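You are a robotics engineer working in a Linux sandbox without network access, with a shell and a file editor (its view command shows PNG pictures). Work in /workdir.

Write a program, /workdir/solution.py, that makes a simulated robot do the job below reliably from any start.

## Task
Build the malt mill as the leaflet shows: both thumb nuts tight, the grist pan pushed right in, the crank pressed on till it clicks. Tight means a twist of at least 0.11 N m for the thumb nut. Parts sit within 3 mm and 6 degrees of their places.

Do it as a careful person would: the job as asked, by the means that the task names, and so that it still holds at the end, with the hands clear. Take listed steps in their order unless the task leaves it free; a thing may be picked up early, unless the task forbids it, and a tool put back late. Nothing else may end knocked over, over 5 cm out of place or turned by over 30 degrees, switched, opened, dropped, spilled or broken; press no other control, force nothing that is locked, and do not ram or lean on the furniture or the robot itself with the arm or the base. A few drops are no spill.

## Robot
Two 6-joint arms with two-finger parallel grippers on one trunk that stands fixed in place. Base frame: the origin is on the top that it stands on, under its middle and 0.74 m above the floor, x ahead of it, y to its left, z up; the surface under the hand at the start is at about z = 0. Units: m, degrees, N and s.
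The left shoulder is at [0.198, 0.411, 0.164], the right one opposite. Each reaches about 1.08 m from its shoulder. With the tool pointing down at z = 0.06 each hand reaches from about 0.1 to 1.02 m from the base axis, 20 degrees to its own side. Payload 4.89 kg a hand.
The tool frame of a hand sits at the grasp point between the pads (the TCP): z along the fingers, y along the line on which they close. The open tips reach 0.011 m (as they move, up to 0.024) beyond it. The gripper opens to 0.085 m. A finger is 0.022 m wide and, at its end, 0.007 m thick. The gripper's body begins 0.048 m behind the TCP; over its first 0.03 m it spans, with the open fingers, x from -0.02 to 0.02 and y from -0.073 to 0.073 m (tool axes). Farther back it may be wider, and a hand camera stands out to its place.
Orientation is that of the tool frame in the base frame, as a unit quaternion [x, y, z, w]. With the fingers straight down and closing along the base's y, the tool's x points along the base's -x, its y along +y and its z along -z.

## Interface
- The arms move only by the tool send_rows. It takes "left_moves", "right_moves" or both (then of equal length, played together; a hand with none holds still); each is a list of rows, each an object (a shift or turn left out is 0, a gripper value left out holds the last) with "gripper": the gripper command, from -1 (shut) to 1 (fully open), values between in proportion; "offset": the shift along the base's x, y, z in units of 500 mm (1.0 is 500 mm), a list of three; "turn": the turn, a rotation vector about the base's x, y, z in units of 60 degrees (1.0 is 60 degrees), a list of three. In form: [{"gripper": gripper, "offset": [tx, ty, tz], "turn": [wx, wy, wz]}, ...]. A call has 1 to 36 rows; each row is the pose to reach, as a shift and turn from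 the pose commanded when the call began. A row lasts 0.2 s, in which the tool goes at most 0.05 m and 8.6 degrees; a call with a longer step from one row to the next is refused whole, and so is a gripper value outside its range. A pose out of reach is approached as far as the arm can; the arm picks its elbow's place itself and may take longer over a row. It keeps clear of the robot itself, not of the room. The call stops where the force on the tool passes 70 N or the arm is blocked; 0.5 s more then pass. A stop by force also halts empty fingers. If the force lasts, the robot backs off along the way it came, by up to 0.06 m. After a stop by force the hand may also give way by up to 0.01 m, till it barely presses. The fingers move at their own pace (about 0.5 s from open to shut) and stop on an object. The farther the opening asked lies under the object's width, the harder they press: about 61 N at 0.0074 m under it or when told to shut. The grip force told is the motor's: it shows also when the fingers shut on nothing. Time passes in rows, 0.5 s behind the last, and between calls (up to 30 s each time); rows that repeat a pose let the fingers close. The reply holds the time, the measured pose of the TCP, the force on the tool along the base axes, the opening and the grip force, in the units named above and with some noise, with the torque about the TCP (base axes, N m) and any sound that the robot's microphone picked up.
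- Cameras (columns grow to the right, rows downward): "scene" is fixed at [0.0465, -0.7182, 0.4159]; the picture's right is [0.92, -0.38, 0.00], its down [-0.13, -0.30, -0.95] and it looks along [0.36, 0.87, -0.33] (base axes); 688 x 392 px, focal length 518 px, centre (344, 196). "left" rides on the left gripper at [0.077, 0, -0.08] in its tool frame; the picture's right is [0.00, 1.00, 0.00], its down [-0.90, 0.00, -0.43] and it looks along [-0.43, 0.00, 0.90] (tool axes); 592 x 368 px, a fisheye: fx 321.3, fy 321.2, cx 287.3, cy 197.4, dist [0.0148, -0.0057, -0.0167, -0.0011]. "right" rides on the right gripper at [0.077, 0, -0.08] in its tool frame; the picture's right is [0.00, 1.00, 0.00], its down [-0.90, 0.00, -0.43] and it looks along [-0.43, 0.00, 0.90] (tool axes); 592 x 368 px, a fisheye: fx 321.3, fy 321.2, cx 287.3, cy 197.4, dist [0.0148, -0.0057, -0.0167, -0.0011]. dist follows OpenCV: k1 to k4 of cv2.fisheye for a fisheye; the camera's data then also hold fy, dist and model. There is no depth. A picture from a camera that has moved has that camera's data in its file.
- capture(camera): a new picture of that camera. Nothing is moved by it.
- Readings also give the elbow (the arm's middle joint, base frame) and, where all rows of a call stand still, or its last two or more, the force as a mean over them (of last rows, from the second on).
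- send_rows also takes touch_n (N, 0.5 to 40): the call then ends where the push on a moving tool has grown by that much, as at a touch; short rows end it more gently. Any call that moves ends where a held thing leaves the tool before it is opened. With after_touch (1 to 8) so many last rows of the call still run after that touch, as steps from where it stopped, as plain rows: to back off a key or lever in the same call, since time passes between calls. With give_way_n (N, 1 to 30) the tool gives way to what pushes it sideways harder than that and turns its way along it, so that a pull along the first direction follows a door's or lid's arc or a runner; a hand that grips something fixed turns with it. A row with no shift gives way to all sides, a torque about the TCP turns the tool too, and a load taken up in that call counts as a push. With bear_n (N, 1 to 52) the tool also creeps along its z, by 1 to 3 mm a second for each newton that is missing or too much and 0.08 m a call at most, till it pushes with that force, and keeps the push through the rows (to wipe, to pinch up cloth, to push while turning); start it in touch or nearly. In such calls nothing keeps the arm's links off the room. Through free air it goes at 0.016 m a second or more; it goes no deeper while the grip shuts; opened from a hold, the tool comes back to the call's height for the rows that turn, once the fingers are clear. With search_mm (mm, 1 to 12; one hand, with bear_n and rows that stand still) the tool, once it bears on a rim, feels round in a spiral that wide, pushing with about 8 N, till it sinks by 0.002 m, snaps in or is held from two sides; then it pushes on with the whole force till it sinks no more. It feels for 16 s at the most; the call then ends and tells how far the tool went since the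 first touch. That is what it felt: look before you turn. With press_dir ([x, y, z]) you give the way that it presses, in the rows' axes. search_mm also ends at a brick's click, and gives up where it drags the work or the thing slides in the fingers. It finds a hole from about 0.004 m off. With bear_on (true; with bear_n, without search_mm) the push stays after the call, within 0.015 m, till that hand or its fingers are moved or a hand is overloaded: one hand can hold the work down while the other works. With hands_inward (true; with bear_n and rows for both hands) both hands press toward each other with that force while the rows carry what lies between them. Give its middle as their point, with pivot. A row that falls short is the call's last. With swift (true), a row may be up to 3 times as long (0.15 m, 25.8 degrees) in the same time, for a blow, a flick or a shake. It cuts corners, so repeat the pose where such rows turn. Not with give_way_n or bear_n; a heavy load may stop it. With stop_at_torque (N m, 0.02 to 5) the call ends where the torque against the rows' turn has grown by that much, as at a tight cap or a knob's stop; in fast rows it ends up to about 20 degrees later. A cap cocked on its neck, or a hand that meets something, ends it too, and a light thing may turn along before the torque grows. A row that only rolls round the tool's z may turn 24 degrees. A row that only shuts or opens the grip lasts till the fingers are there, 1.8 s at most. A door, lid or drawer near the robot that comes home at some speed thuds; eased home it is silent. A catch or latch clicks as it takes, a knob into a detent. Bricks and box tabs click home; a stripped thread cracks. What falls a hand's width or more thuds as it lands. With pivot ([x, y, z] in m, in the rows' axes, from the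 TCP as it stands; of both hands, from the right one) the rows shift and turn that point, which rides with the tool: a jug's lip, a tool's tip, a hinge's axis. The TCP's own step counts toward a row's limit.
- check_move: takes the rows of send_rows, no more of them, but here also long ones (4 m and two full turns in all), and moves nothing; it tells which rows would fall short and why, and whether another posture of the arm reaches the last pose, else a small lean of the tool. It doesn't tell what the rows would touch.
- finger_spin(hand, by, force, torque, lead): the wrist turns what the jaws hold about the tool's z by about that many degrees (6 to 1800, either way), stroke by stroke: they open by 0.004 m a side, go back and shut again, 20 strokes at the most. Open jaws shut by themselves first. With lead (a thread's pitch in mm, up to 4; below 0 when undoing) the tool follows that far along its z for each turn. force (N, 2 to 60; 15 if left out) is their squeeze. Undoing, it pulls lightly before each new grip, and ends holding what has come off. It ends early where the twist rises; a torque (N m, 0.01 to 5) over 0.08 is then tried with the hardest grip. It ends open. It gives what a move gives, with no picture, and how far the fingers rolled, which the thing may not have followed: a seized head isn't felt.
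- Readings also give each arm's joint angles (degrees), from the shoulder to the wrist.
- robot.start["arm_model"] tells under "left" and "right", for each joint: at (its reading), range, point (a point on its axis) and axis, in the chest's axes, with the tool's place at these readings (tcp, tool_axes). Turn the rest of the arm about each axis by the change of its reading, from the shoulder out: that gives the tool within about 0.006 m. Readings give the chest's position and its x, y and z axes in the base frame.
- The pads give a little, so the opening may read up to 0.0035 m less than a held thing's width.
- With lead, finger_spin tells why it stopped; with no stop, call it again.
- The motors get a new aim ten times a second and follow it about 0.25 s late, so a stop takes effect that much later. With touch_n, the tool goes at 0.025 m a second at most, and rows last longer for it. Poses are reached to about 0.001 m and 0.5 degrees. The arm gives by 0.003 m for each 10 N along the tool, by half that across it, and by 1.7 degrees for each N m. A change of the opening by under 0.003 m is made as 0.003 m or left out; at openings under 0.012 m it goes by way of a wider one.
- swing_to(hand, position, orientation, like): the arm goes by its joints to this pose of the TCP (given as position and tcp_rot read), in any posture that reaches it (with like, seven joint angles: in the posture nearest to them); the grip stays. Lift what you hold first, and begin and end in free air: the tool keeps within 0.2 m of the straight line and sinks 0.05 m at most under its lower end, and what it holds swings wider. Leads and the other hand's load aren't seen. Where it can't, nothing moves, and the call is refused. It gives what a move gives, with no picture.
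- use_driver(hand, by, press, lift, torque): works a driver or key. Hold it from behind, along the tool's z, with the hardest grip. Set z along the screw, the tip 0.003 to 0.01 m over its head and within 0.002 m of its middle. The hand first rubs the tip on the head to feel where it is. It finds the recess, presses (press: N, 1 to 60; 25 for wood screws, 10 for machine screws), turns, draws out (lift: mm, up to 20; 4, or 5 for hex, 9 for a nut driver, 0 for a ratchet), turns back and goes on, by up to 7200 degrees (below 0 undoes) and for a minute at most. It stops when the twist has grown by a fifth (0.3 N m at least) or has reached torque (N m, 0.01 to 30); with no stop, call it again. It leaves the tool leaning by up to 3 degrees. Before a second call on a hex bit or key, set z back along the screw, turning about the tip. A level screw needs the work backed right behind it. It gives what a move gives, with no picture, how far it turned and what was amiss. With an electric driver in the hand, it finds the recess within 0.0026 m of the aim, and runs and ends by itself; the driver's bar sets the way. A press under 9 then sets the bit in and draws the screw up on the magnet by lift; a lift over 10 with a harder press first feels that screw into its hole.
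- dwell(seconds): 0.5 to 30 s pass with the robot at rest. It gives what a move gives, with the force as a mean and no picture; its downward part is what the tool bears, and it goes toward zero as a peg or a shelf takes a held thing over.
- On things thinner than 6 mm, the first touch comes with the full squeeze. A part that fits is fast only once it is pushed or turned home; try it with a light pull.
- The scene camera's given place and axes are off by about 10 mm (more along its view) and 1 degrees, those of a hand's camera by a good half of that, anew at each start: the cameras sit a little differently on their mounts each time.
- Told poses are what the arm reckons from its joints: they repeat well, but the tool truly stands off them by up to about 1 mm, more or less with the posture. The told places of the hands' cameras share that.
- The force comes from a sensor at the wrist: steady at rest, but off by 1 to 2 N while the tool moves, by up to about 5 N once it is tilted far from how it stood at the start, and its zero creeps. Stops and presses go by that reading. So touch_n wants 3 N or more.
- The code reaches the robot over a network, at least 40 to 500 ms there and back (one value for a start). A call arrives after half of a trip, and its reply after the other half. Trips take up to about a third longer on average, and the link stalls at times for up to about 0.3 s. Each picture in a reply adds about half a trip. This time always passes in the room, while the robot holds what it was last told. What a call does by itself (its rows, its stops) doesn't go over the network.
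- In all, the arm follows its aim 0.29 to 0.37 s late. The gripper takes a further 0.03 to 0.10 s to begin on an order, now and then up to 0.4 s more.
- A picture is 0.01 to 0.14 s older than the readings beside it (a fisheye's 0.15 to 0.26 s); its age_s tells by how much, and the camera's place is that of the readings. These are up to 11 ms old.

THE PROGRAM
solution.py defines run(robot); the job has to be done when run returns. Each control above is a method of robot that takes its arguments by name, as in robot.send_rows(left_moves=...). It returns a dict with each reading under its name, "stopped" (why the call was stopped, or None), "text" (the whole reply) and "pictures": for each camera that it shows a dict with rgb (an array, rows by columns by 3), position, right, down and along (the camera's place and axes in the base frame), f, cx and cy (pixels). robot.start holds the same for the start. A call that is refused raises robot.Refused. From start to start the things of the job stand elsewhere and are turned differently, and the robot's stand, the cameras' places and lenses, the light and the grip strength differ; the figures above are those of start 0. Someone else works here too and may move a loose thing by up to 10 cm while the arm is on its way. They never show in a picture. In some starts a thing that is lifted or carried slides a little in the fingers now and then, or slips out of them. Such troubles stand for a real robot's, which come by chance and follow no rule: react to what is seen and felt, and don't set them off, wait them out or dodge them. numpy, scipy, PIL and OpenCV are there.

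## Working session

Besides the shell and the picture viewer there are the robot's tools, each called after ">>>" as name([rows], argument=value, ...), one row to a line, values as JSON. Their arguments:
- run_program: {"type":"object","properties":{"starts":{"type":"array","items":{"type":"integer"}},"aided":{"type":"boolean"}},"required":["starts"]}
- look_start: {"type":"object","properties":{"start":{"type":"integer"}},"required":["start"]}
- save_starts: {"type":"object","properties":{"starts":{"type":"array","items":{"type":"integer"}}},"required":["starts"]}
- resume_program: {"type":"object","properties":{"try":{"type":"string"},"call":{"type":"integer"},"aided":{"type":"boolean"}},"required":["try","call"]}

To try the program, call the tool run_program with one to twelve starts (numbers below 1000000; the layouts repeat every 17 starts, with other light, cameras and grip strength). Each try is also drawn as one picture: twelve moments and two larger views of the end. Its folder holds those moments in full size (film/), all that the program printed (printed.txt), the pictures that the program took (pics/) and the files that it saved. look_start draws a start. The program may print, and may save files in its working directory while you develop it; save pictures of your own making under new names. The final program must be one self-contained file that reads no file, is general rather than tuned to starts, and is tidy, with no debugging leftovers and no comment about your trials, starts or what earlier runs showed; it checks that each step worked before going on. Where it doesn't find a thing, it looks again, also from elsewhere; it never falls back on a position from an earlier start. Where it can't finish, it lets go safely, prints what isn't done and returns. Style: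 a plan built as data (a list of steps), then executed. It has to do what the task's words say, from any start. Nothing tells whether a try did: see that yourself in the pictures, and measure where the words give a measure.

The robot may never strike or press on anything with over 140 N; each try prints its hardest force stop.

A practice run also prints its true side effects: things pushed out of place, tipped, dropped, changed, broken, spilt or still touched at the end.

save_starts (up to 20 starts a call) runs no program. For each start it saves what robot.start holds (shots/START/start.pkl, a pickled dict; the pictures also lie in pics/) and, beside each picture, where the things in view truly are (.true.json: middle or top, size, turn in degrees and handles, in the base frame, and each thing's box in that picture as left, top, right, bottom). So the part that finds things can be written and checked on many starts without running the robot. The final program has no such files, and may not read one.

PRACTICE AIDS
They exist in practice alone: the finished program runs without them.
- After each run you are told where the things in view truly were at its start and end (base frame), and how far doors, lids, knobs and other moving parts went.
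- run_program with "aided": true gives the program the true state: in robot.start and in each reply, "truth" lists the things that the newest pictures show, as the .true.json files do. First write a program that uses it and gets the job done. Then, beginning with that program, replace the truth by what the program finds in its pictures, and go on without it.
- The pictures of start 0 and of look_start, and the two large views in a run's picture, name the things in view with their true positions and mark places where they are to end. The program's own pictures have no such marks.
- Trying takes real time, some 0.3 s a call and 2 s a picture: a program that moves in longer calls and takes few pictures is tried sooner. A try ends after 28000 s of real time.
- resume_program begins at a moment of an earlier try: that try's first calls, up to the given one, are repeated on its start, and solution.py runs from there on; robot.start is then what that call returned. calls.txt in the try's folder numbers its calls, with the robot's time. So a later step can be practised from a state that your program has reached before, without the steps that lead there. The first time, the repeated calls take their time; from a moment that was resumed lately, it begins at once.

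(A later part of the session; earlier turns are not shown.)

```bash
cd /workdir && cat > tr.sh <<'E'
#!/bin/bash
# tr.sh run from-pattern to-pattern
sed -n "/$2/,/${3:-XXXX}/p" runs/$1/trace.txt | sed "s/'left_moves'/L/;s/'right_moves'/R/;s/the force on the tool changed by as much as was asked/TOUCH/;s/; the commanded pose now lies on the row's line, as far along as the tool got//;s/; the commanded pose is now the measured one/ CM/;s/stopped in row/row/;s/ hand)/)/;s/'//g;s/, /,/g" | cut -c1-${4:-260}
E
chmod +x tr.sh; grep -E "==|after|entry|seated|free|heard" runs/009_start15/trace.txt | cut -c1-150 | head -60; ./tr.sh 009_start15 "== left thumb" "== hopper" 400 | grep -v capture
```

```text
   # == rear left bearing right 0.445 tilt 0.0 0.0
   # in hand free [-0.04, 0.09, 0.15, -0.01, -0.11, -0.14] 0.547 tight [-0.04, -0.02, 0.04, 0.03, -0.0, -0.03] 0.532
   # in hand free [-0.09, 0.29, 0.89, -1.5, -0.21, -0.42] 0.455 tight [-0.01, -0.01, 0.04, 0.06, -0.03, -0.05] 0.488
   # entry [0.36, 0.1, 14.14]
   # after touch [-0.22, 0.63, 8.24]
   # after search [0.39, 0.8, -1.26]
   # seated [0.21, 0.05, -1.76, 0.82, -0.7, 0.54] 0.546
   # == rear right bearing right 0.445 tilt 0.0 0.0
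   # in hand free [0.22, 0.24, 0.03, 0.55, -0.19, -0.61] 0.463 tight [0.07, 0.07, 0.0, 0.1, -0.03, -0.04] 0.438
   # in hand free [0.01, 0.45, -0.13, 0.68, -0.02, -0.4] 0.51 tight [-0.02, 0.12, -0.03, 0.15, 0.03, -0.05] 0.494
   # entry [-0.14, 0.01, 15.18]
   # after touch [-0.05, -0.2, 8.28]
   # after search [0.21, 1.09, -2.22]
   # seated [0.44, -0.84, -0.84, -0.72, -1.12, -0.36] 0.526
   # == front left bearing left 0.447 tilt 0.0 0.0
   # in hand free [-0.1, -0.87, -0.4, -0.75, -0.24, 0.04] 0.473 tight [-0.01, -0.19, 0.03, -0.2, 0.01, 0.0] 0.428
   # in hand free [-0.11, -0.66, -0.6, -0.31, -0.33, 0.26] 0.578 tight [-0.07, -0.17, -0.08, -0.22, 0.05, 0.02] 0.539
   # entry [-0.12, 0.03, 14.16]
   # after touch [0.1, 0.32, 6.56]
   # after search [0.68, 0.07, -1.04]
   # seated [-0.24, 0.29, -0.73, -0.14, -0.75, -0.02] 0.569
   # == front right bearing left 1.991 tilt 22.5 22.5
   # in hand free [-0.36, 0.03, -0.4, -0.23, 0.44, -0.09] 0.593 tight [-0.08, -0.01, -0.01, -0.07, 0.04, -0.03] 0.56
   # in hand free [-0.13, 0.04, -0.38, -0.23, -0.23, -0.32] 0.597 tight [-0.09, -0.01, -0.0, -0.08, 0.05, -0.01] 0.602
   # entry [-0.27, 0.6, 13.93]
   # after touch [-0.28, 0.5, 6.53]
   # after search [0.72, 0.33, -1.57]
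   # seated [0.51, 0.25, -3.73, -0.17, 0.41, -0.67] 0.731
   # == idle roller left 0.66 tilt 0.0 14.0
   # in hand free [0.04, -0.36, -0.36, -0.16, -0.02, 0.57] 0.39 tight [-0.12, -0.01, -0.07, -0.01, 0.16, -0.03] 0.26
   # in hand free [0.25, -0.34, -0.36, -0.24, -0.37, 0.41] 0.417 tight [-0.06, -0.07, 0.05, -0.05, 0.05, 0.11] 0.266
   # entry [-0.05, 0.09, 28.53]
   # after touch [0.07, 0.28, 0.93]
   # seated [-0.05, 0.38, 0.46, 0.0, -0.05, 0.38] 0.559
   # == drive roller left 2.061 tilt 0.0 28.0
   # in hand free [0.42, -0.12, -0.66, -0.04, -0.14, 0.0] 0.396 tight [0.02, -0.01, -0.09, -0.01, 0.15, -0.08] 0.397
   # in hand free [-0.81, 0.14, 1.02, -0.03, 0.85, -0.37] 0.382 tight [0.01, -0.01, -0.03, -0.01, 0.02, -0.06] 0.35
   # entry [0.31, -0.21, 30.13]
   # after touch [0.22, -0.01, 4.43]
   # seated [1.03, 0.24, -0.11, 0.0, -0.74, 0.04] 0.522
   # == left keeper bar right 0.46 tilt 0.0 0.0
   # in hand free [0.03, 0.54, 1.68, -0.78, 0.26, 0.28] 0.542 tight [-0.04, 0.02, -0.02, -0.05, 0.02, -0.03] 0.389
   # in hand free [0.31, 0.57, 1.79, -0.77, -0.43, 0.41] 0.594 tight [-0.03, 0.01, -0.01, -0.04, 0.02, -0.02] 0.394
   # entry [0.04, -0.19, 21.38]
   # after touch [-0.05, 0.11, -0.72]
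   # seated [0.09, 1.07, 1.38, 0.37, 0.84, -0.22] 0.783
   # == right keeper bar left 2.073 tilt 22.5 22.5
   # in hand free [-0.1, -0.6, -0.58, -1.87, -0.1, -0.02] 0.574 tight [-0.0, -0.04, -0.01, -0.12, -0.0, 0.02] 0.498
   # in hand free [-0.14, -0.42, -0.34, -1.4, 0.13, -0.24] 0.559 tight [0.02, -0.0, 0.02, -0.09, -0.01, -0.01] 0.539
   # entry [0.4, 0.54, 21.25]
   # after touch [0.16, 0.06, -0.55]
   # seated [-0.33, 0.54, 0.01, 2.31, -0.18, 0.3] 0.755
   # == left thumb nut left 0.654 tilt 0.0 0.0
   # in hand free [-5.96, 0.01, -4.86, 0.08, 6.81, 0.14] 0.349 tight [-0.06, -0.04, 0.03, -0.02, 0.07, 0.0] 0.25
   # in hand free [-0.19, -0.18, -0.23, -0.55, 0.05, 0.5] 0.317 tight [-0.01, -0.03, -0.01, -0.02, 0.01, 0.0] 0.319
   # entry [0.65, 0.25, 10.74]
   # after touch [-0.15, 0.31, 2.24]
   # seated [0.81, 1.29, -3.87, -2.15, 1.99, -0.51] 0.144
   # == right thumb nut right 0.654 tilt 0.0 0.0
   # in hand free [4.73, -0.26, -3.24, -0.24, -6.96, 0.12] 0.313 tight [0.07, 0.02, 0.05, 0.01, -0.07, 0.0] 0.211
   # == left thumb nut left 0.654 tilt 0.0 0.0
159 t292.5  {R: 3} [388.0,-654.6,366.6] F[0.5,0.2,-0.4] gap21.1 g0.0
160 t296.6  {L: 17} [225.0,-152.9,69.6] F[0.1,-0.3,-0.1] gap37.2 g0.1
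   # seen [0.23,-0.91,0.0,0.0,0.0,0.0] 0.363
162 t297.9  {L: 2} [225.7,-152.8,50.0] F[0.4,-0.4,-0.1] gap37.2 g0.0
163 t299.5  {L: 5} [225.6,-152.1,19.1] F[-0.2,-0.6,0.2] gap37.2 g0.1
164 t300.6  {L: 1} [225.6,-152.1,19.1] F[0.0,-0.6,0.2] gap21.1 g60.5
   # held [-0.37,0.2,0.8,0.15,-0.12,-0.01] 0.229 gap 21.1 21.048
166 t302.4  {L: 5} [225.7,-152.2,59.3] F[0.1,-0.2,-0.4] gap21.1 g60.3
167 t306.1  {L: 15} [343.6,90.3,183.1] F[0.1,-0.2,-0.2] gap21.1 g61.3
   # in hand free [-5.96,0.01,-4.86,0.08,6.81,0.14] 0.349 tight [-0.06,-0.04,0.03,-0.02,0.07,0.0] 0.25
   # frame [0.48,0.68,-0.32,0.0,0.0,0.11] 0.555
169 t307.6  {L: 3} [342.6,90.6,164.3] F[-0.1,-0.4,-0.4] gap21.1 g60.6
   # in hand free [-0.19,-0.18,-0.23,-0.55,0.05,0.5] 0.317 tight [-0.01,-0.03,-0.01,-0.02,0.01,0.0] 0.319
   # frame [-0.13,0.29,-0.25,0.0,0.0,-0.03] 0.543
171 t308.9  {L: 2} [343.2,89.8,157.5] F[0.1,-0.4,-0.1] gap21.1 g60.5
   # entry [0.65,0.25,10.74]
172 t310.7  {L: 6,touch_n: 4} [343.2,90.6,149.0] F[-0.2,-0.4,0.2] gap21.1 g61.1 {row 6 (left): "TOUCH"}
   # after touch [-0.15,0.31,2.24]
174 t330.9 finger_spin {hand: left,by: 720,force: 15,torque: 0.16,lead: 1.0} [343.2,90.4,147.0] F[0.3,-0.3,-0.2] gap0.0 g49.3 {fingers rolled: 170.0,strokes: 2}
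   # 11 | right_gripper_force: 0.1 | right_joint angles: [-55.0,-14.9,0.0,99.9,84.8,90.0,-0.1] | right_elbow: [0.0029,-0.326,0.575] | chest position: [0.0001,0.0001,0.1638] | chest axes: [[1.0,0.0,0.0],[0.0,1.0,0.0],[0.0,0.0,1.0]] | fingers rolled: 170.0 | strokes: 2 | stopped: the grip shut on nothing [0.05,0.3,0.24]
176 t332.1  {L: 1} [342.1,90.4,147.0] F[0.2,0.0,0.0] gap26.0 g0.1
177 t334.0  {L: 6} [348.5,90.1,196.5] F[-0.2,-0.3,-0.1] gap26.0 g0.0
   # seated [0.81,1.29,-3.87,-2.15,1.99,-0.51] 0.144
   # == right thumb nut right 0.654 tilt 0.0 0.0
179 t340.5  {L: 20} [387.8,654.4,366.3] F[0.1,-0.3,-0.2] gap26.0 g0.1
180 t346.2  {R: 25} [224.7,-75.7,69.6] F[0.2,0.0,0.2] gap37.2 g0.1
   # seen [1.98,0.53,0.0,0.0,0.0,0.0] 0.332
182 t347.4  {R: 2} [226.1,-74.3,50.0] F[0.3,0.1,-0.2] gap37.2 g0.0
183 t349.1  {R: 5} [226.1,-74.3,19.4] F[0.3,0.0,0.3] gap37.2 g0.0
184 t350.2  {R: 1} [226.1,-74.3,19.4] F[0.3,-0.2,0.4] gap21.6 g61.1
   # held [0.26,-0.05,0.1,-0.07,0.23,-0.31] 0.194 gap 21.6 21.048
186 t352.0  {R: 5} [225.4,-74.6,59.2] F[0.3,0.0,-0.7] gap21.6 g60.5
187 t355.1  {R: 12} [354.3,-25.8,183.9] F[0.1,0.2,0.0] gap21.6 g61.0
   # in hand free [4.73,-0.26,-3.24,-0.24,-6.96,0.12] 0.313 tight [0.07,0.02,0.05,0.01,-0.07,0.0] 0.211
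   # frame [-0.1,0.3,0.42,0.0,0.0,-1.17] 0.384
189 t356.8  {R: 4} [351.5,-25.9,162.9] F[0.2,-0.1,-0.2] gap21.6 g60.6
   # in hand free [-0.12,0.11,0.13,0.32,0.3,-0.59] 0.281 tight [-0.0,0.0,0.01,0.0,-0.01,-0.0] 0.289
   # frame [0.28,0.31,0.33,0.0,0.0,-0.06] 0.428
191 t358.1  {R: 2} [352.4,-25.7,157.5] F[-0.4,-0.5,-0.3] gap21.6 g61.0
   # entry [-0.42,0.44,11.07]
192 t360.1  {R: 6,touch_n: 4} [352.0,-26.1,149.3] F[0.2,0.2,0.5] gap21.6 g61.1 {row 6 (right): "TOUCH"}
   # after touch [-0.04,0.02,2.87]
193 t370.6  {R: 3,bear_n: 6,search_mm: 2,press_dir: [0,0,-1]} [344.9,-21.9,142.4] F[-0.2,-0.4,0.3] gap21.6 g60.7 {the right tool went since the first touch: [-0.0072,0.0043,-0.0069],row 3 (right): it sank and bears again,or is held from two sides CM}
   # after search [-4.6,-6.85,-4.03]
195 t387.2 finger_spin {hand: right,by: 720,force: 15,torque: 0.16,lead: 1.5} [354.4,-20.6,140.6] F[1.2,-0.2,-0.7] gap5.6 g59.9 {fingers rolled: 82.0,strokes: 2}
   #  | right_gripper_force: 59.9 | right_joint angles: [36.7,7.3,0.0,112.7,115.7,87.5,119.2] | right_elbow: [0.0989,-0.3819,0.5859] | chest position: [0.0001,0.0001,0.1638] | chest axes: [[1.0,0.0,0.0],[0.0,1.0,0.0],[0.0,0.0,1.0]] | fingers rolled: 82.0 | strokes: 2 | stopped: the grip shut on nothing [-5.41,2.7,-5.83]
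197 t388.4  {R: 1} [354.3,-20.6,140.9] F[-0.7,0.0,0.5] gap26.0 g0.1
198 t390.3  {R: 6} [358.6,-20.0,190.1] F[0.0,-0.4,-1.0] gap26.0 g0.0
   # seated [1.15,-1.2,2.34,2.04,1.35,0.02] 0.081
   # == crank right 2.367 tilt 20.0 0.0
200 t395.4  {R: 21} [206.5,-284.4,69.7] F[-0.2,-0.3,-0.4] gap20.9 g0.0
   # seen [-0.29,0.0,-1.73,0.0,-1.04,-0.0] 0.417
202 t396.9  {R: 3} [200.9,-286.6,50.8] F[-0.1,0.2,-0.5] gap20.9 g0.0
203 t398.6  {R: 5} [191.8,-291.6,21.6] F[0.2,0.0,-0.1] gap20.9 g0.1
204 t399.7  {R: 1} [191.7,-291.2,21.6] F[-0.4,0.6,-0.1] gap6.0 g59.1
   # held [-0.15,0.79,0.33,0.12,0.39,-0.02] 0.312 gap 6.0 5.161
206 t401.5  {R: 5} [191.3,-291.1,61.4] F[-0.2,-0.2,-1.9] gap6.0 g59.4
207 t405.2  {R: 15} [366.7,-83.6,148.0] F[-0.1,0.0,-1.2] gap6.0 g59.5
   # in hand free [-0.05,1.53,0.4,-0.68,-0.85,0.0] 0.457 tight [-0.01,0.07,0.14,-0.14,-0.06,-0.0] 0.229
   # frame [-0.67,0.44,0.19,0.0,0.0,-0.01] 0.4
209 t406.9  {R: 4} [366.5,-82.7,122.6] F[0.1,-0.2,-1.1] gap6.0 g59.9
   # in hand free [0.07,0.79,0.31,-0.42,-0.68,0.52] 0.458 tight [-0.04,0.11,0.15,-0.23,-0.14,-0.02] 0.293
   # frame [0.0,-0.03,0.08,0.0,0.0,0.02] 0.377
211 t408.2  {R: 2} [366.2,-83.5,117.5] F[0.1,-0.2,-1.5] gap6.0 g58.8
   # entry [19.71,-0.71,0.02]
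212 t410.8  {R: 9,touch_n: 5} [366.7,-65.6,117.4] F[-0.6,-0.6,-1.6] gap6.0 g59.2 {row 9 (right): "TOUCH"}
   # after touch [1.86,0.71,-0.08]
   # in hand free [0.21,0.12,0.01,0.31,-0.4,0.18] 0.373 tight [0.15,-0.02,0.0,0.0,-0.02,0.07] 0.31
   # frame [0.34,-0.42,0.37,0.0,0.0,-0.05] 0.377
215 t412.4  {R: 4,touch_n: 12} [366.8,-65.1,117.6] F[-0.6,-4.3,-1.1] gap6.0 g59.4 {row 3 (right): "TOUCH"}
   # after push [1.36,0.84,0.12]
   # in hand free [0.2,0.67,-0.02,-0.29,-0.37,0.3] 0.361 tight [0.1,0.02,-0.08,-0.02,-0.11,0.06] 0.339
   # frame [0.38,0.06,0.32,0.0,0.0,0.08] 0.379
217 t414.2  {R: 1} [366.8,-65.1,117.5] F[-0.2,-0.2,-0.3] gap20.0 g0.1
219 t417.9 dwell {seconds: 3} [388.0,654.3,366.2] F[0.5,-0.3,-0.3] gap26.0 g0.0 [366.8,-65.1,117.5] F[0.0,-0.1,-0.5] gap20.0 g0.0
221 t419.7  {R: 5} [366.2,-65.2,177.0] F[-0.2,-0.4,-0.4] gap20.0 g0.1
223 t422.8  {R: 11} [321.7,-91.1,191.1] F[0.2,-0.2,-0.5] gap20.0 g0.0
   # [{name: mill frame,centre: [0.35,0.031,0.058],size: [0.157,0.147,0.129],yaw: -86.0,tilt: 0,foot_top_z: [-0.007,0.123]},{name: drive roller,centre: [0.335,0.019,0.089],size: [0.029,0.029,0.162],yaw: 4.0,tilt: 90,foot_top_z: [0.07,0.109]},{name: mill crank,centre: [0.291,-0.077,0.013],size: [0.088,0.022,0.074],yaw: 168.0,tilt: 90,foot_top_z: [-0.009,0.035]}]
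   # == hopper left 0.136 tilt 0.0 0.0
```

```bash
cd /workdir && ls -la . src && wc -l src/* && cat build.sh
```

```text
.:
total 236
drwxr-xr-x 10 agent agent  4096 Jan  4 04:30 .
drwxr-xr-x 22 root  root   4096 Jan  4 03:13 ..
drwxr-xr-x  2 agent agent  4096 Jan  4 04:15 __pycache__
-rwxr-xr-x  1 agent agent   131 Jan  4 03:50 build.sh
-rw-r--r--  1 agent agent   741 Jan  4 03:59 cal1.py
-rw-r--r--  1 agent agent  1264 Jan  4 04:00 cal2.py
-rw-r--r--  1 agent agent  2732 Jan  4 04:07 dev_log.py
-rw-r--r--  1 agent agent   896 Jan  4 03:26 ex1.py
-rw-r--r--  1 agent agent  1706 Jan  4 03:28 ex2.py
-rw-r--r--  1 agent agent  1344 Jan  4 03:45 ex3.py
-rw-r--r--  1 agent agent  1940 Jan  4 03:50 ex4.py
-rw-r--r--  1 agent agent  2676 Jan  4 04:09 ex5.py
-rw-r--r--  1 agent agent   582 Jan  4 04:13 ex6.py
-rw-r--r--  1 agent agent  3474 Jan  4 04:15 ex7.py
-rw-r--r--  1 agent agent  1715 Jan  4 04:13 exlib.py
-rw-r--r--  1 agent agent  1088 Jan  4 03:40 f1.pkl
-rw-r--r--  1 agent agent  1374 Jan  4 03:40 f1.py
-rw-r--r--  1 agent agent  2876 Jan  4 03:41 f2.pkl
-rw-r--r--  1 agent agent  2525 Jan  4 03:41 f2.py
-rw-r--r--  1 agent agent  5242 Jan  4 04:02 f3.pkl
-rw-r--r--  1 agent agent  2180 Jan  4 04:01 f3.py
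-rw-r--r--  1 agent agent  1751 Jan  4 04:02 f4.py
-rw-r--r--  1 agent agent  2665 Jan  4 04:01 fitshape.py
drwxr-xr-x  2 agent agent  4096 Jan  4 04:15 layouts
-rw-r--r--  1 agent agent  1801 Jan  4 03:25 layouts.py
-rw-r--r--  1 agent agent  2255 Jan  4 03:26 lib0.py
-rw-r--r--  1 agent agent  2118 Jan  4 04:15 mock.py
-rw-r--r--  1 agent agent  2125 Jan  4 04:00 mounts006.pkl
-rw-r--r--  1 agent agent  1495 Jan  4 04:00 off.py
drwxr-xr-x  2 agent agent  4096 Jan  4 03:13 pics
drwxr-xr-x 18 agent agent  4096 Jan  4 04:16 runs
-rw-r--r--  1 agent agent  1939 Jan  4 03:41 shapes_par.py
drwxr-xr-x 39 agent agent  4096 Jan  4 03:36 shots
-rw-r--r--  1 agent agent 59725 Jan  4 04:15 solution.py
drwxr-xr-x  2 agent agent  4096 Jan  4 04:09 src
drwxr-xr-x  3 agent agent  4096 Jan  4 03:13 start0
-rw-r--r--  1 agent agent   593 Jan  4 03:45 t1.py
-rw-r--r--  1 agent agent  1395 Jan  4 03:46 t2.py
-rw-r--r--  1 agent agent  1810 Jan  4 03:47 t3.py
-rw-r--r--  1 agent agent  1117 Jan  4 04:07 t4.py
-rw-r--r--  1 agent agent  1663 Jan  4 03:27 tools.py
-rwxr-xr-x  1 agent agent   406 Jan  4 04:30 tr.sh
drwxr-xr-x  2 agent agent  4096 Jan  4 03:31 v

src:
total 76
drwxr-xr-x  2 agent agent  4096 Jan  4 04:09 .
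drwxr-xr-x 10 agent agent  4096 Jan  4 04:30 ..
-rw-r--r--  1 agent agent  2545 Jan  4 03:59 a_head.py
-rw-r--r--  1 agent agent  6512 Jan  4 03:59 b_shape.py
-rw-r--r--  1 agent agent  3600 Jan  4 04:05 c_parts.py
-rw-r--r--  1 agent agent 12297 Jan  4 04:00 d_vision.py
-rw-r--r--  1 agent agent  5862 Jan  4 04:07 e_arm.py
-rw-r--r--  1 agent agent  2317 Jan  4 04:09 f_grasps.py
-rw-r--r--  1 agent agent  9852 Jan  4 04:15 g_rig.py
-rw-r--r--  1 agent agent  8819 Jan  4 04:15 i_job.py
   91 src/a_head.py
  140 src/b_shape.py
   71 src/c_parts.py
  237 src/d_vision.py
  110 src/e_arm.py
   48 src/f_grasps.py
  196 src/g_rig.py
  191 src/i_job.py
 1084 total
#!/bin/bash
# usage: build.sh [extra dev files...]
cd /workdir; cat src/*.py "$@" > solution.py; python3 -m py_compile solution.py
```

```bash
cd /workdir && cat src/a_head.py src/b_shape.py src/c_parts.py
```

```text
"""Builds the malt mill as its leaflet shows.

The parts are found by fitting edge models to the pictures of the hand cameras, which calibrate
themselves on the mill frame. Every part is looked at before it is taken, measured in the fingers,
put in by feel and looked at again in its place. Lengths are in metres, those of the part models
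in millimetres, angles in degrees; a pose is a 4 x 4 matrix in the base frame.
"""
import itertools
from dataclasses import dataclass, field, replace
from functools import cached_property

import cv2
import numpy as np
from scipy.spatial import ConvexHull
from scipy.spatial.distance import cdist
from scipy.spatial.transform import Rotation

MM = 1e-3
HANDS = ("left", "right")
X, Y, Z = np.eye(3)


class Setback(Exception):
    """Something didn't go as planned; the step looks again and tries anew."""


# ---------------------------------------------------------------- poses

def unit(v):
    v = np.asarray(v, float)
    return v / (np.linalg.norm(v, axis=-1, keepdims=True) + 1e-12)


def shift(*xyz):
    pose = np.eye(4)
    pose[:3, 3] = xyz[0] if len(xyz) == 1 else xyz
    return pose


def turn(axis, degrees):
    pose = np.eye(4)
    pose[:3, :3] = Rotation.from_rotvec(np.radians(degrees) * np.asarray(axis, float)).as_matrix()
    return pose


def inv(pose):
    back = np.eye(4)
    back[:3, :3] = pose[:3, :3].T
    back[:3, 3] = -pose[:3, 3] @ pose[:3, :3]
    return back


def apply(pose, points):
    return np.asarray(points, float) @ pose[:3, :3].T + pose[:3, 3]


def nudge(pose, twist):
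    """The pose shifted by twist[:3] and turned about its own origin by twist[3:6] (radians)."""
    moved = pose.copy()
    moved[:3, :3] = Rotation.from_rotvec(twist[3:6]).as_matrix() @ pose[:3, :3]
    moved[:3, 3] += twist[:3]
    return moved


def between(a, b):
    """The twist that nudges pose a into pose b."""
    return np.r_[b[:3, 3] - a[:3, 3], Rotation.from_matrix(b[:3, :3] @ a[:3, :3].T).as_rotvec()]


def apart(a, b):
    twist = between(a, b)
    return np.linalg.norm(twist[:3]), np.degrees(np.linalg.norm(twist[3:]))


def straight(a, b, step=0.008, degrees=4.0):
    """Poses on the straight way from a to b, without a."""
    distance, angle = apart(a, b)
    count = int(max(distance / step, angle / degrees)) + 1
    twist = between(a, b)
    return np.array([nudge(a, twist * (k + 1) / count) for k in range(count)])


def heading(v):
    return np.degrees(np.arctan2(v[1], v[0]))


def wrap(degrees):
    return (degrees + 180) % 360 - 180


DOWN = turn(Y, 180)


# ---------------------------------------------------------------- edge models

def box(x, y, z):
    return np.array(list(itertools.product(x, y, z)), float)


def prism(axis, outline, ends):
    """An outline in the two other coordinates, drawn out along an axis (0, 1 or 2)."""
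    return np.vstack([np.insert(np.asarray(outline, float), axis, end, 1) for end in ends])


def circle(axis, at, radius, centre=(0, 0), sides=24):
    angle = (np.arange(sides) + 0.5) * 2 * np.pi / sides
    return prism(axis, np.c_[np.cos(angle), np.sin(angle)] * radius + centre, [at])


def lathe(axis, profile, centre=(0, 0), sides=24):
    """A round convex piece from (place along the axis, radius) pairs."""
    return np.vstack([circle(axis, at, radius, centre, sides) for at, radius in profile])


def mirrored(pieces, *axes):
    for axis in axes:
        pieces = pieces + [piece * np.where(np.arange(3) == axis, -1, 1) for piece in pieces]
    return pieces


class Shape:
    """A union of convex pieces with points along the edges that a camera can see on it.

    Marks are closed outlines drawn on a face, each with that face's normal."""

    def __init__(self, pieces, marks=(), step=2.0):
        self.corners = np.vstack(list(pieces) + [outline for outline, _ in marks]) * MM
        planes, edges, first = [], [], 0
        for piece in pieces:
            hull = ConvexHull(piece * MM)
            normals = hull.equations[:, :3]
            planes.append(hull.equations[np.unique(hull.equations.round(6), axis=0, return_index=True)[1]])
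            for face, others in enumerate(hull.neighbors):
                for k, other in enumerate(others):
                    bend = normals[face] @ normals[other]
                    if other > face and bend < 0.9999:
                        a, b = np.delete(hull.simplices[face], k) + first
                        edges.append((a, b, normals[face], normals[other], bend > 0.85, False))
            first += len(piece)
        for outline, normal in marks:
            edges += [(first + k, first + (k + 1) % len(outline), normal, normal, False, True)
                      for k in range(len(outline))]
            first += len(outline)
        self.planes = np.vstack(planes)
        self.starts = np.cumsum([0] + [len(p) for p in planes[:-1]])
        self.bounds = np.array([(piece.min(0), piece.max(0)) for piece in pieces]) * MM
        self.middle = (self.corners.min(0) + self.corners.max(0)) / 2
        self.radius = np.linalg.norm(self.corners - self.middle, axis=1).max()

        a, b, normal_a, normal_b, smooth, drawn = (np.array(column) for column in zip(*edges))
        length = np.linalg.norm(self.corners[b] - self.corners[a], axis=1) / MM
        count = np.maximum(1, (length / step).round().astype(int))
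        edge = np.repeat(np.arange(len(a)), count)
        share = np.concatenate([(np.arange(n) + 0.5) / n for n in count])[:, None]
        points = self.corners[a[edge]] * (1 - share) + self.corners[b[edge]] * share
        along = unit(self.corners[b] - self.corners[a])[edge]
        angle = (np.arange(24) + 0.5) * np.pi / 12
        ring = (normal_a[edge][:, None] * np.cos(angle)[:, None]
                + np.cross(along, normal_a[edge])[:, None] * np.sin(angle)[:, None])
        filled = (self.distance((points[:, None] + 0.1 * MM * ring).reshape(-1, 3)) < 0).reshape(-1, 24).sum(1)
        real = drawn[edge] | np.where(smooth[edge], filled <= 12, (abs(filled - 12) > 1) & (filled < 23))
        edge = edge[real]
        self.points, self.along = points[real], along[real]
        self.ends, self.share = (a[edge], b[edge]), share[real]
        self.normals, self.smooth = (normal_a[edge], normal_b[edge]), smooth[edge]
        self.weight = np.minimum(1, (length / count / step)[edge])

    def distance(self, points):
        """A close lower bound of how far the points lie off the shape; below zero within it."""
        by_faces = np.maximum.reduceat(points @ self.planes[:, :3].T + self.planes[:, 3], self.starts, 1)
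        beyond = np.maximum(self.bounds[:, 0] - points[:, None], points[:, None] - self.bounds[:, 1])
        by_bounds = np.linalg.norm(np.maximum(beyond, 0), axis=2)
        return np.where(by_bounds > 0, np.maximum(by_faces, by_bounds), by_faces).min(1)

    def hides(self, points, eye, margin):
        """Which of the points the shape, grown by the margin, hides from the eye."""
        near = points @ self.planes[:, :3].T + self.planes[:, 3] - margin
        far = eye @ self.planes[:, :3].T + self.planes[:, 3] - margin
        cut = near / (near - far + 1e-15)
        enter = np.maximum.reduceat(np.where(near >= far, cut, 0), self.starts, 1)
        leave = np.minimum.reduceat(np.where(near < far, cut, 1), self.starts, 1)
        return (np.maximum(enter, 0) < np.minimum(leave, 1)).any(1)

    def seen_from(self, eye, most=None):
        a, b = (np.einsum("ij,ij->i", eye - self.points, normal) > 0 for normal in self.normals)
        index = np.flatnonzero(np.where(self.smooth, a != b, a | b))
        if most:
            index = index[::len(index) // most + 1]
        return index[~self.hides(self.points[index], eye, -0.03 * MM)]


@dataclass(eq=False)
class Body:
    """A shape at a pose and a scale."""
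    shape: Shape
    pose: np.ndarray
    scale: float = 1.0
    kind: str = ""

    def at(self, pose):
        return replace(self, pose=pose)

    def local(self, points):
        return apply(inv(self.pose), points) / self.scale

    def world(self, points):
        return apply(self.pose, np.asarray(points, float) * self.scale)

    @property
    def middle(self):
        return self.world(self.shape.middle)

    @property
    def radius(self):
        return self.shape.radius * self.scale

    def clearance(self, centres, radii):
        """How far each of the spheres stays off the body; 0.05 stands for anything more."""
        gaps = np.full(radii.shape, 0.05)
        near = np.linalg.norm(centres - self.middle, axis=-1) - radii < self.radius + 0.05
        if near.any():
            gaps[near] = np.minimum(0.05, self.shape.distance(self.local(centres[near])) * self.scale - radii[near])
        return gaps

    def hides(self, points, eye, margin):
        sight = unit(points - eye)
        off = np.linalg.norm(np.cross(self.middle - eye, sight), axis=1)
        hidden = off < self.radius + margin
        if hidden.any():
            hidden[hidden] = self.shape.hides(self.local(points[hidden]), self.local(eye), margin)
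        return hidden


# ---------------------------------------------------------------- the mill's parts

def frame_shape():
    cheek = [box((46.8, 68), (-48.4, 48.4), (17.5, 79)), box((46.8, 49.4), (-48.4, 48.4), (79, 86.1)),
             box((65.5, 68), (-48.4, 48.4), (79, 86.1)), box((49.4, 65.5), (-5.1, 5.1), (79, 89.2)),
             *mirrored([box((49.4, 65.5), (25.1, 48.4), (79, 89.2))], 1),
             lathe(2, [(89.2, 2.8), (126.7, 2.8), (128.4, 2)], (57.4, 0), 16)]
    rail = [box((-46.8, 46.8), (30.2, 42.7), (71.1, 82.3)), box((-46.8, 46.8), (37.1, 42.7), (82.3, 88.8))]
    base = [box((-77.5, 77.5), (-72.6, 72.6), (2.4, 17.5)), box((-46.4, 46.4), (54.8, 64), (17.5, 36.4))]
    return Shape(base + mirrored(cheek, 0) + mirrored(rail, 1), step=3.5)


def bearing_shape():
    prong = prism(0, [(5.35, 11.5), (9.7, 11.5), (9.7, 33), (7.6, 33), (5.35, 28.4)], (-7.7, 7.7))
    return Shape([box((-7.7, 7.7), (-9.7, 9.7), (0, 11.5))] + mirrored([prong], 1), step=1.5)


def roller_shape(shaft_end):
    return Shape([lathe(0, [(-43.7, 14.6), (43.7, 14.6)]), lathe(0, [(-48.2, 6.8), (48.2, 6.8)], sides=16),
                  lathe(0, [(-66.8, 4), (shaft_end, 4)], sides=16)], step=2.5)


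def bar_shape():
    return Shape([box((-7.8, 7.8), (-27, 27), (10.8, 20.1))] + mirrored([box((-7.8, 7.8), (10.5, 19.7), (0, 10.8))], 1),
                 [(circle(2, 20.1, 3.65, sides=12), Z), (circle(2, 10.8, 3.65, sides=12), -Z)], step=2.0)


def nut_shape():
    return Shape([lathe(2, [(0, 10.4), (15.8, 10.4)])],
                 [(circle(2, 15.8, 2.8, sides=12), Z), (circle(2, 0, 2.8, sides=12), -Z)], step=2.0)


def crank_shape():
    return Shape([lathe(0, [(0, 10.7), (20.2, 10.7)]), box((14.6, 19.7), (-6.3, 6.3), (-73.6, 0)),
                  lathe(0, [(19.7, 7.2), (23.8, 10.3), (68.1, 10.3), (72.6, 7.6)], (0, -66.1))], step=2.5)


def hopper_shape():
    side = prism(0, [(-35.3, 29.4), (35.3, 29.4), (64.1, 101.8), (-64.1, 101.8)], (42, 44.8))
    slope = prism(0, [(8, 31.9), (11.6, 31.9), (64.1, 101.8), (60.5, 101.8)], (-42, 42))
    return Shape(mirrored([side], 0) + mirrored([slope, box((-42, 42), (32.6, 35.3), (0, 32.8))], 1), step=4.0)


def pan_shape():
    corner = prism(2, [(43.3, 48), (41.1, 48), (38, 50.8), (38, 53.2), (41.8, 51.8)], (0, 40.9))
    return Shape([box((-41.1, 41.1), (-50.8, 50.8), (0, 3)), box((-6.8, 6.8), (-74.9, -53.2), (14, 33))]
                 + mirrored([box((41.1, 43.3), (-48, 48), (0, 40.9))], 0)
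                 + mirrored([box((-38, 38), (50.8, 53.2), (0, 40.9))], 1) + mirrored([corner], 0, 1), step=4.0)


def leaflet_shape():
    """The leaning board with the lines between its panels, and the stand behind it."""
    def on_board(x, up):
        return x, up * 0.5, up * 0.866

    board = prism(0, [(0, 0), (164, 284), (166, 283), (2, 0)], (-224.5, 224.5))
    panels = [(np.array([on_board(x, up), on_board(x + 108, up), on_board(x + 108, up + 92), on_board(x, up + 92)]),
               np.array([0, -0.866, 0.5])) for x in (-216, -108, 0, 108) for up in (98, 190)]
    return Shape([board], panels, step=10.0)


def mast_shape():
    return Shape([lathe(2, [(-15, 54), (85, 54)], sides=12), box((-105, 74), (-31, 31), (85, 108)),
                  np.vstack([circle(2, 100, 28, (-5, 0), 8), circle(2, 1200, 34, (-215, 0), 8)])], step=50)


SHAPES = {"frame": frame_shape(), "bearing": bearing_shape(), "idle roller": roller_shape(67),
          "drive roller": roller_shape(93), "keeper bar": bar_shape(), "thumb nut": nut_shape(),
          "crank": crank_shape(), "hopper": hopper_shape(), "pan": pan_shape(), "leaflet": leaflet_shape()}
```

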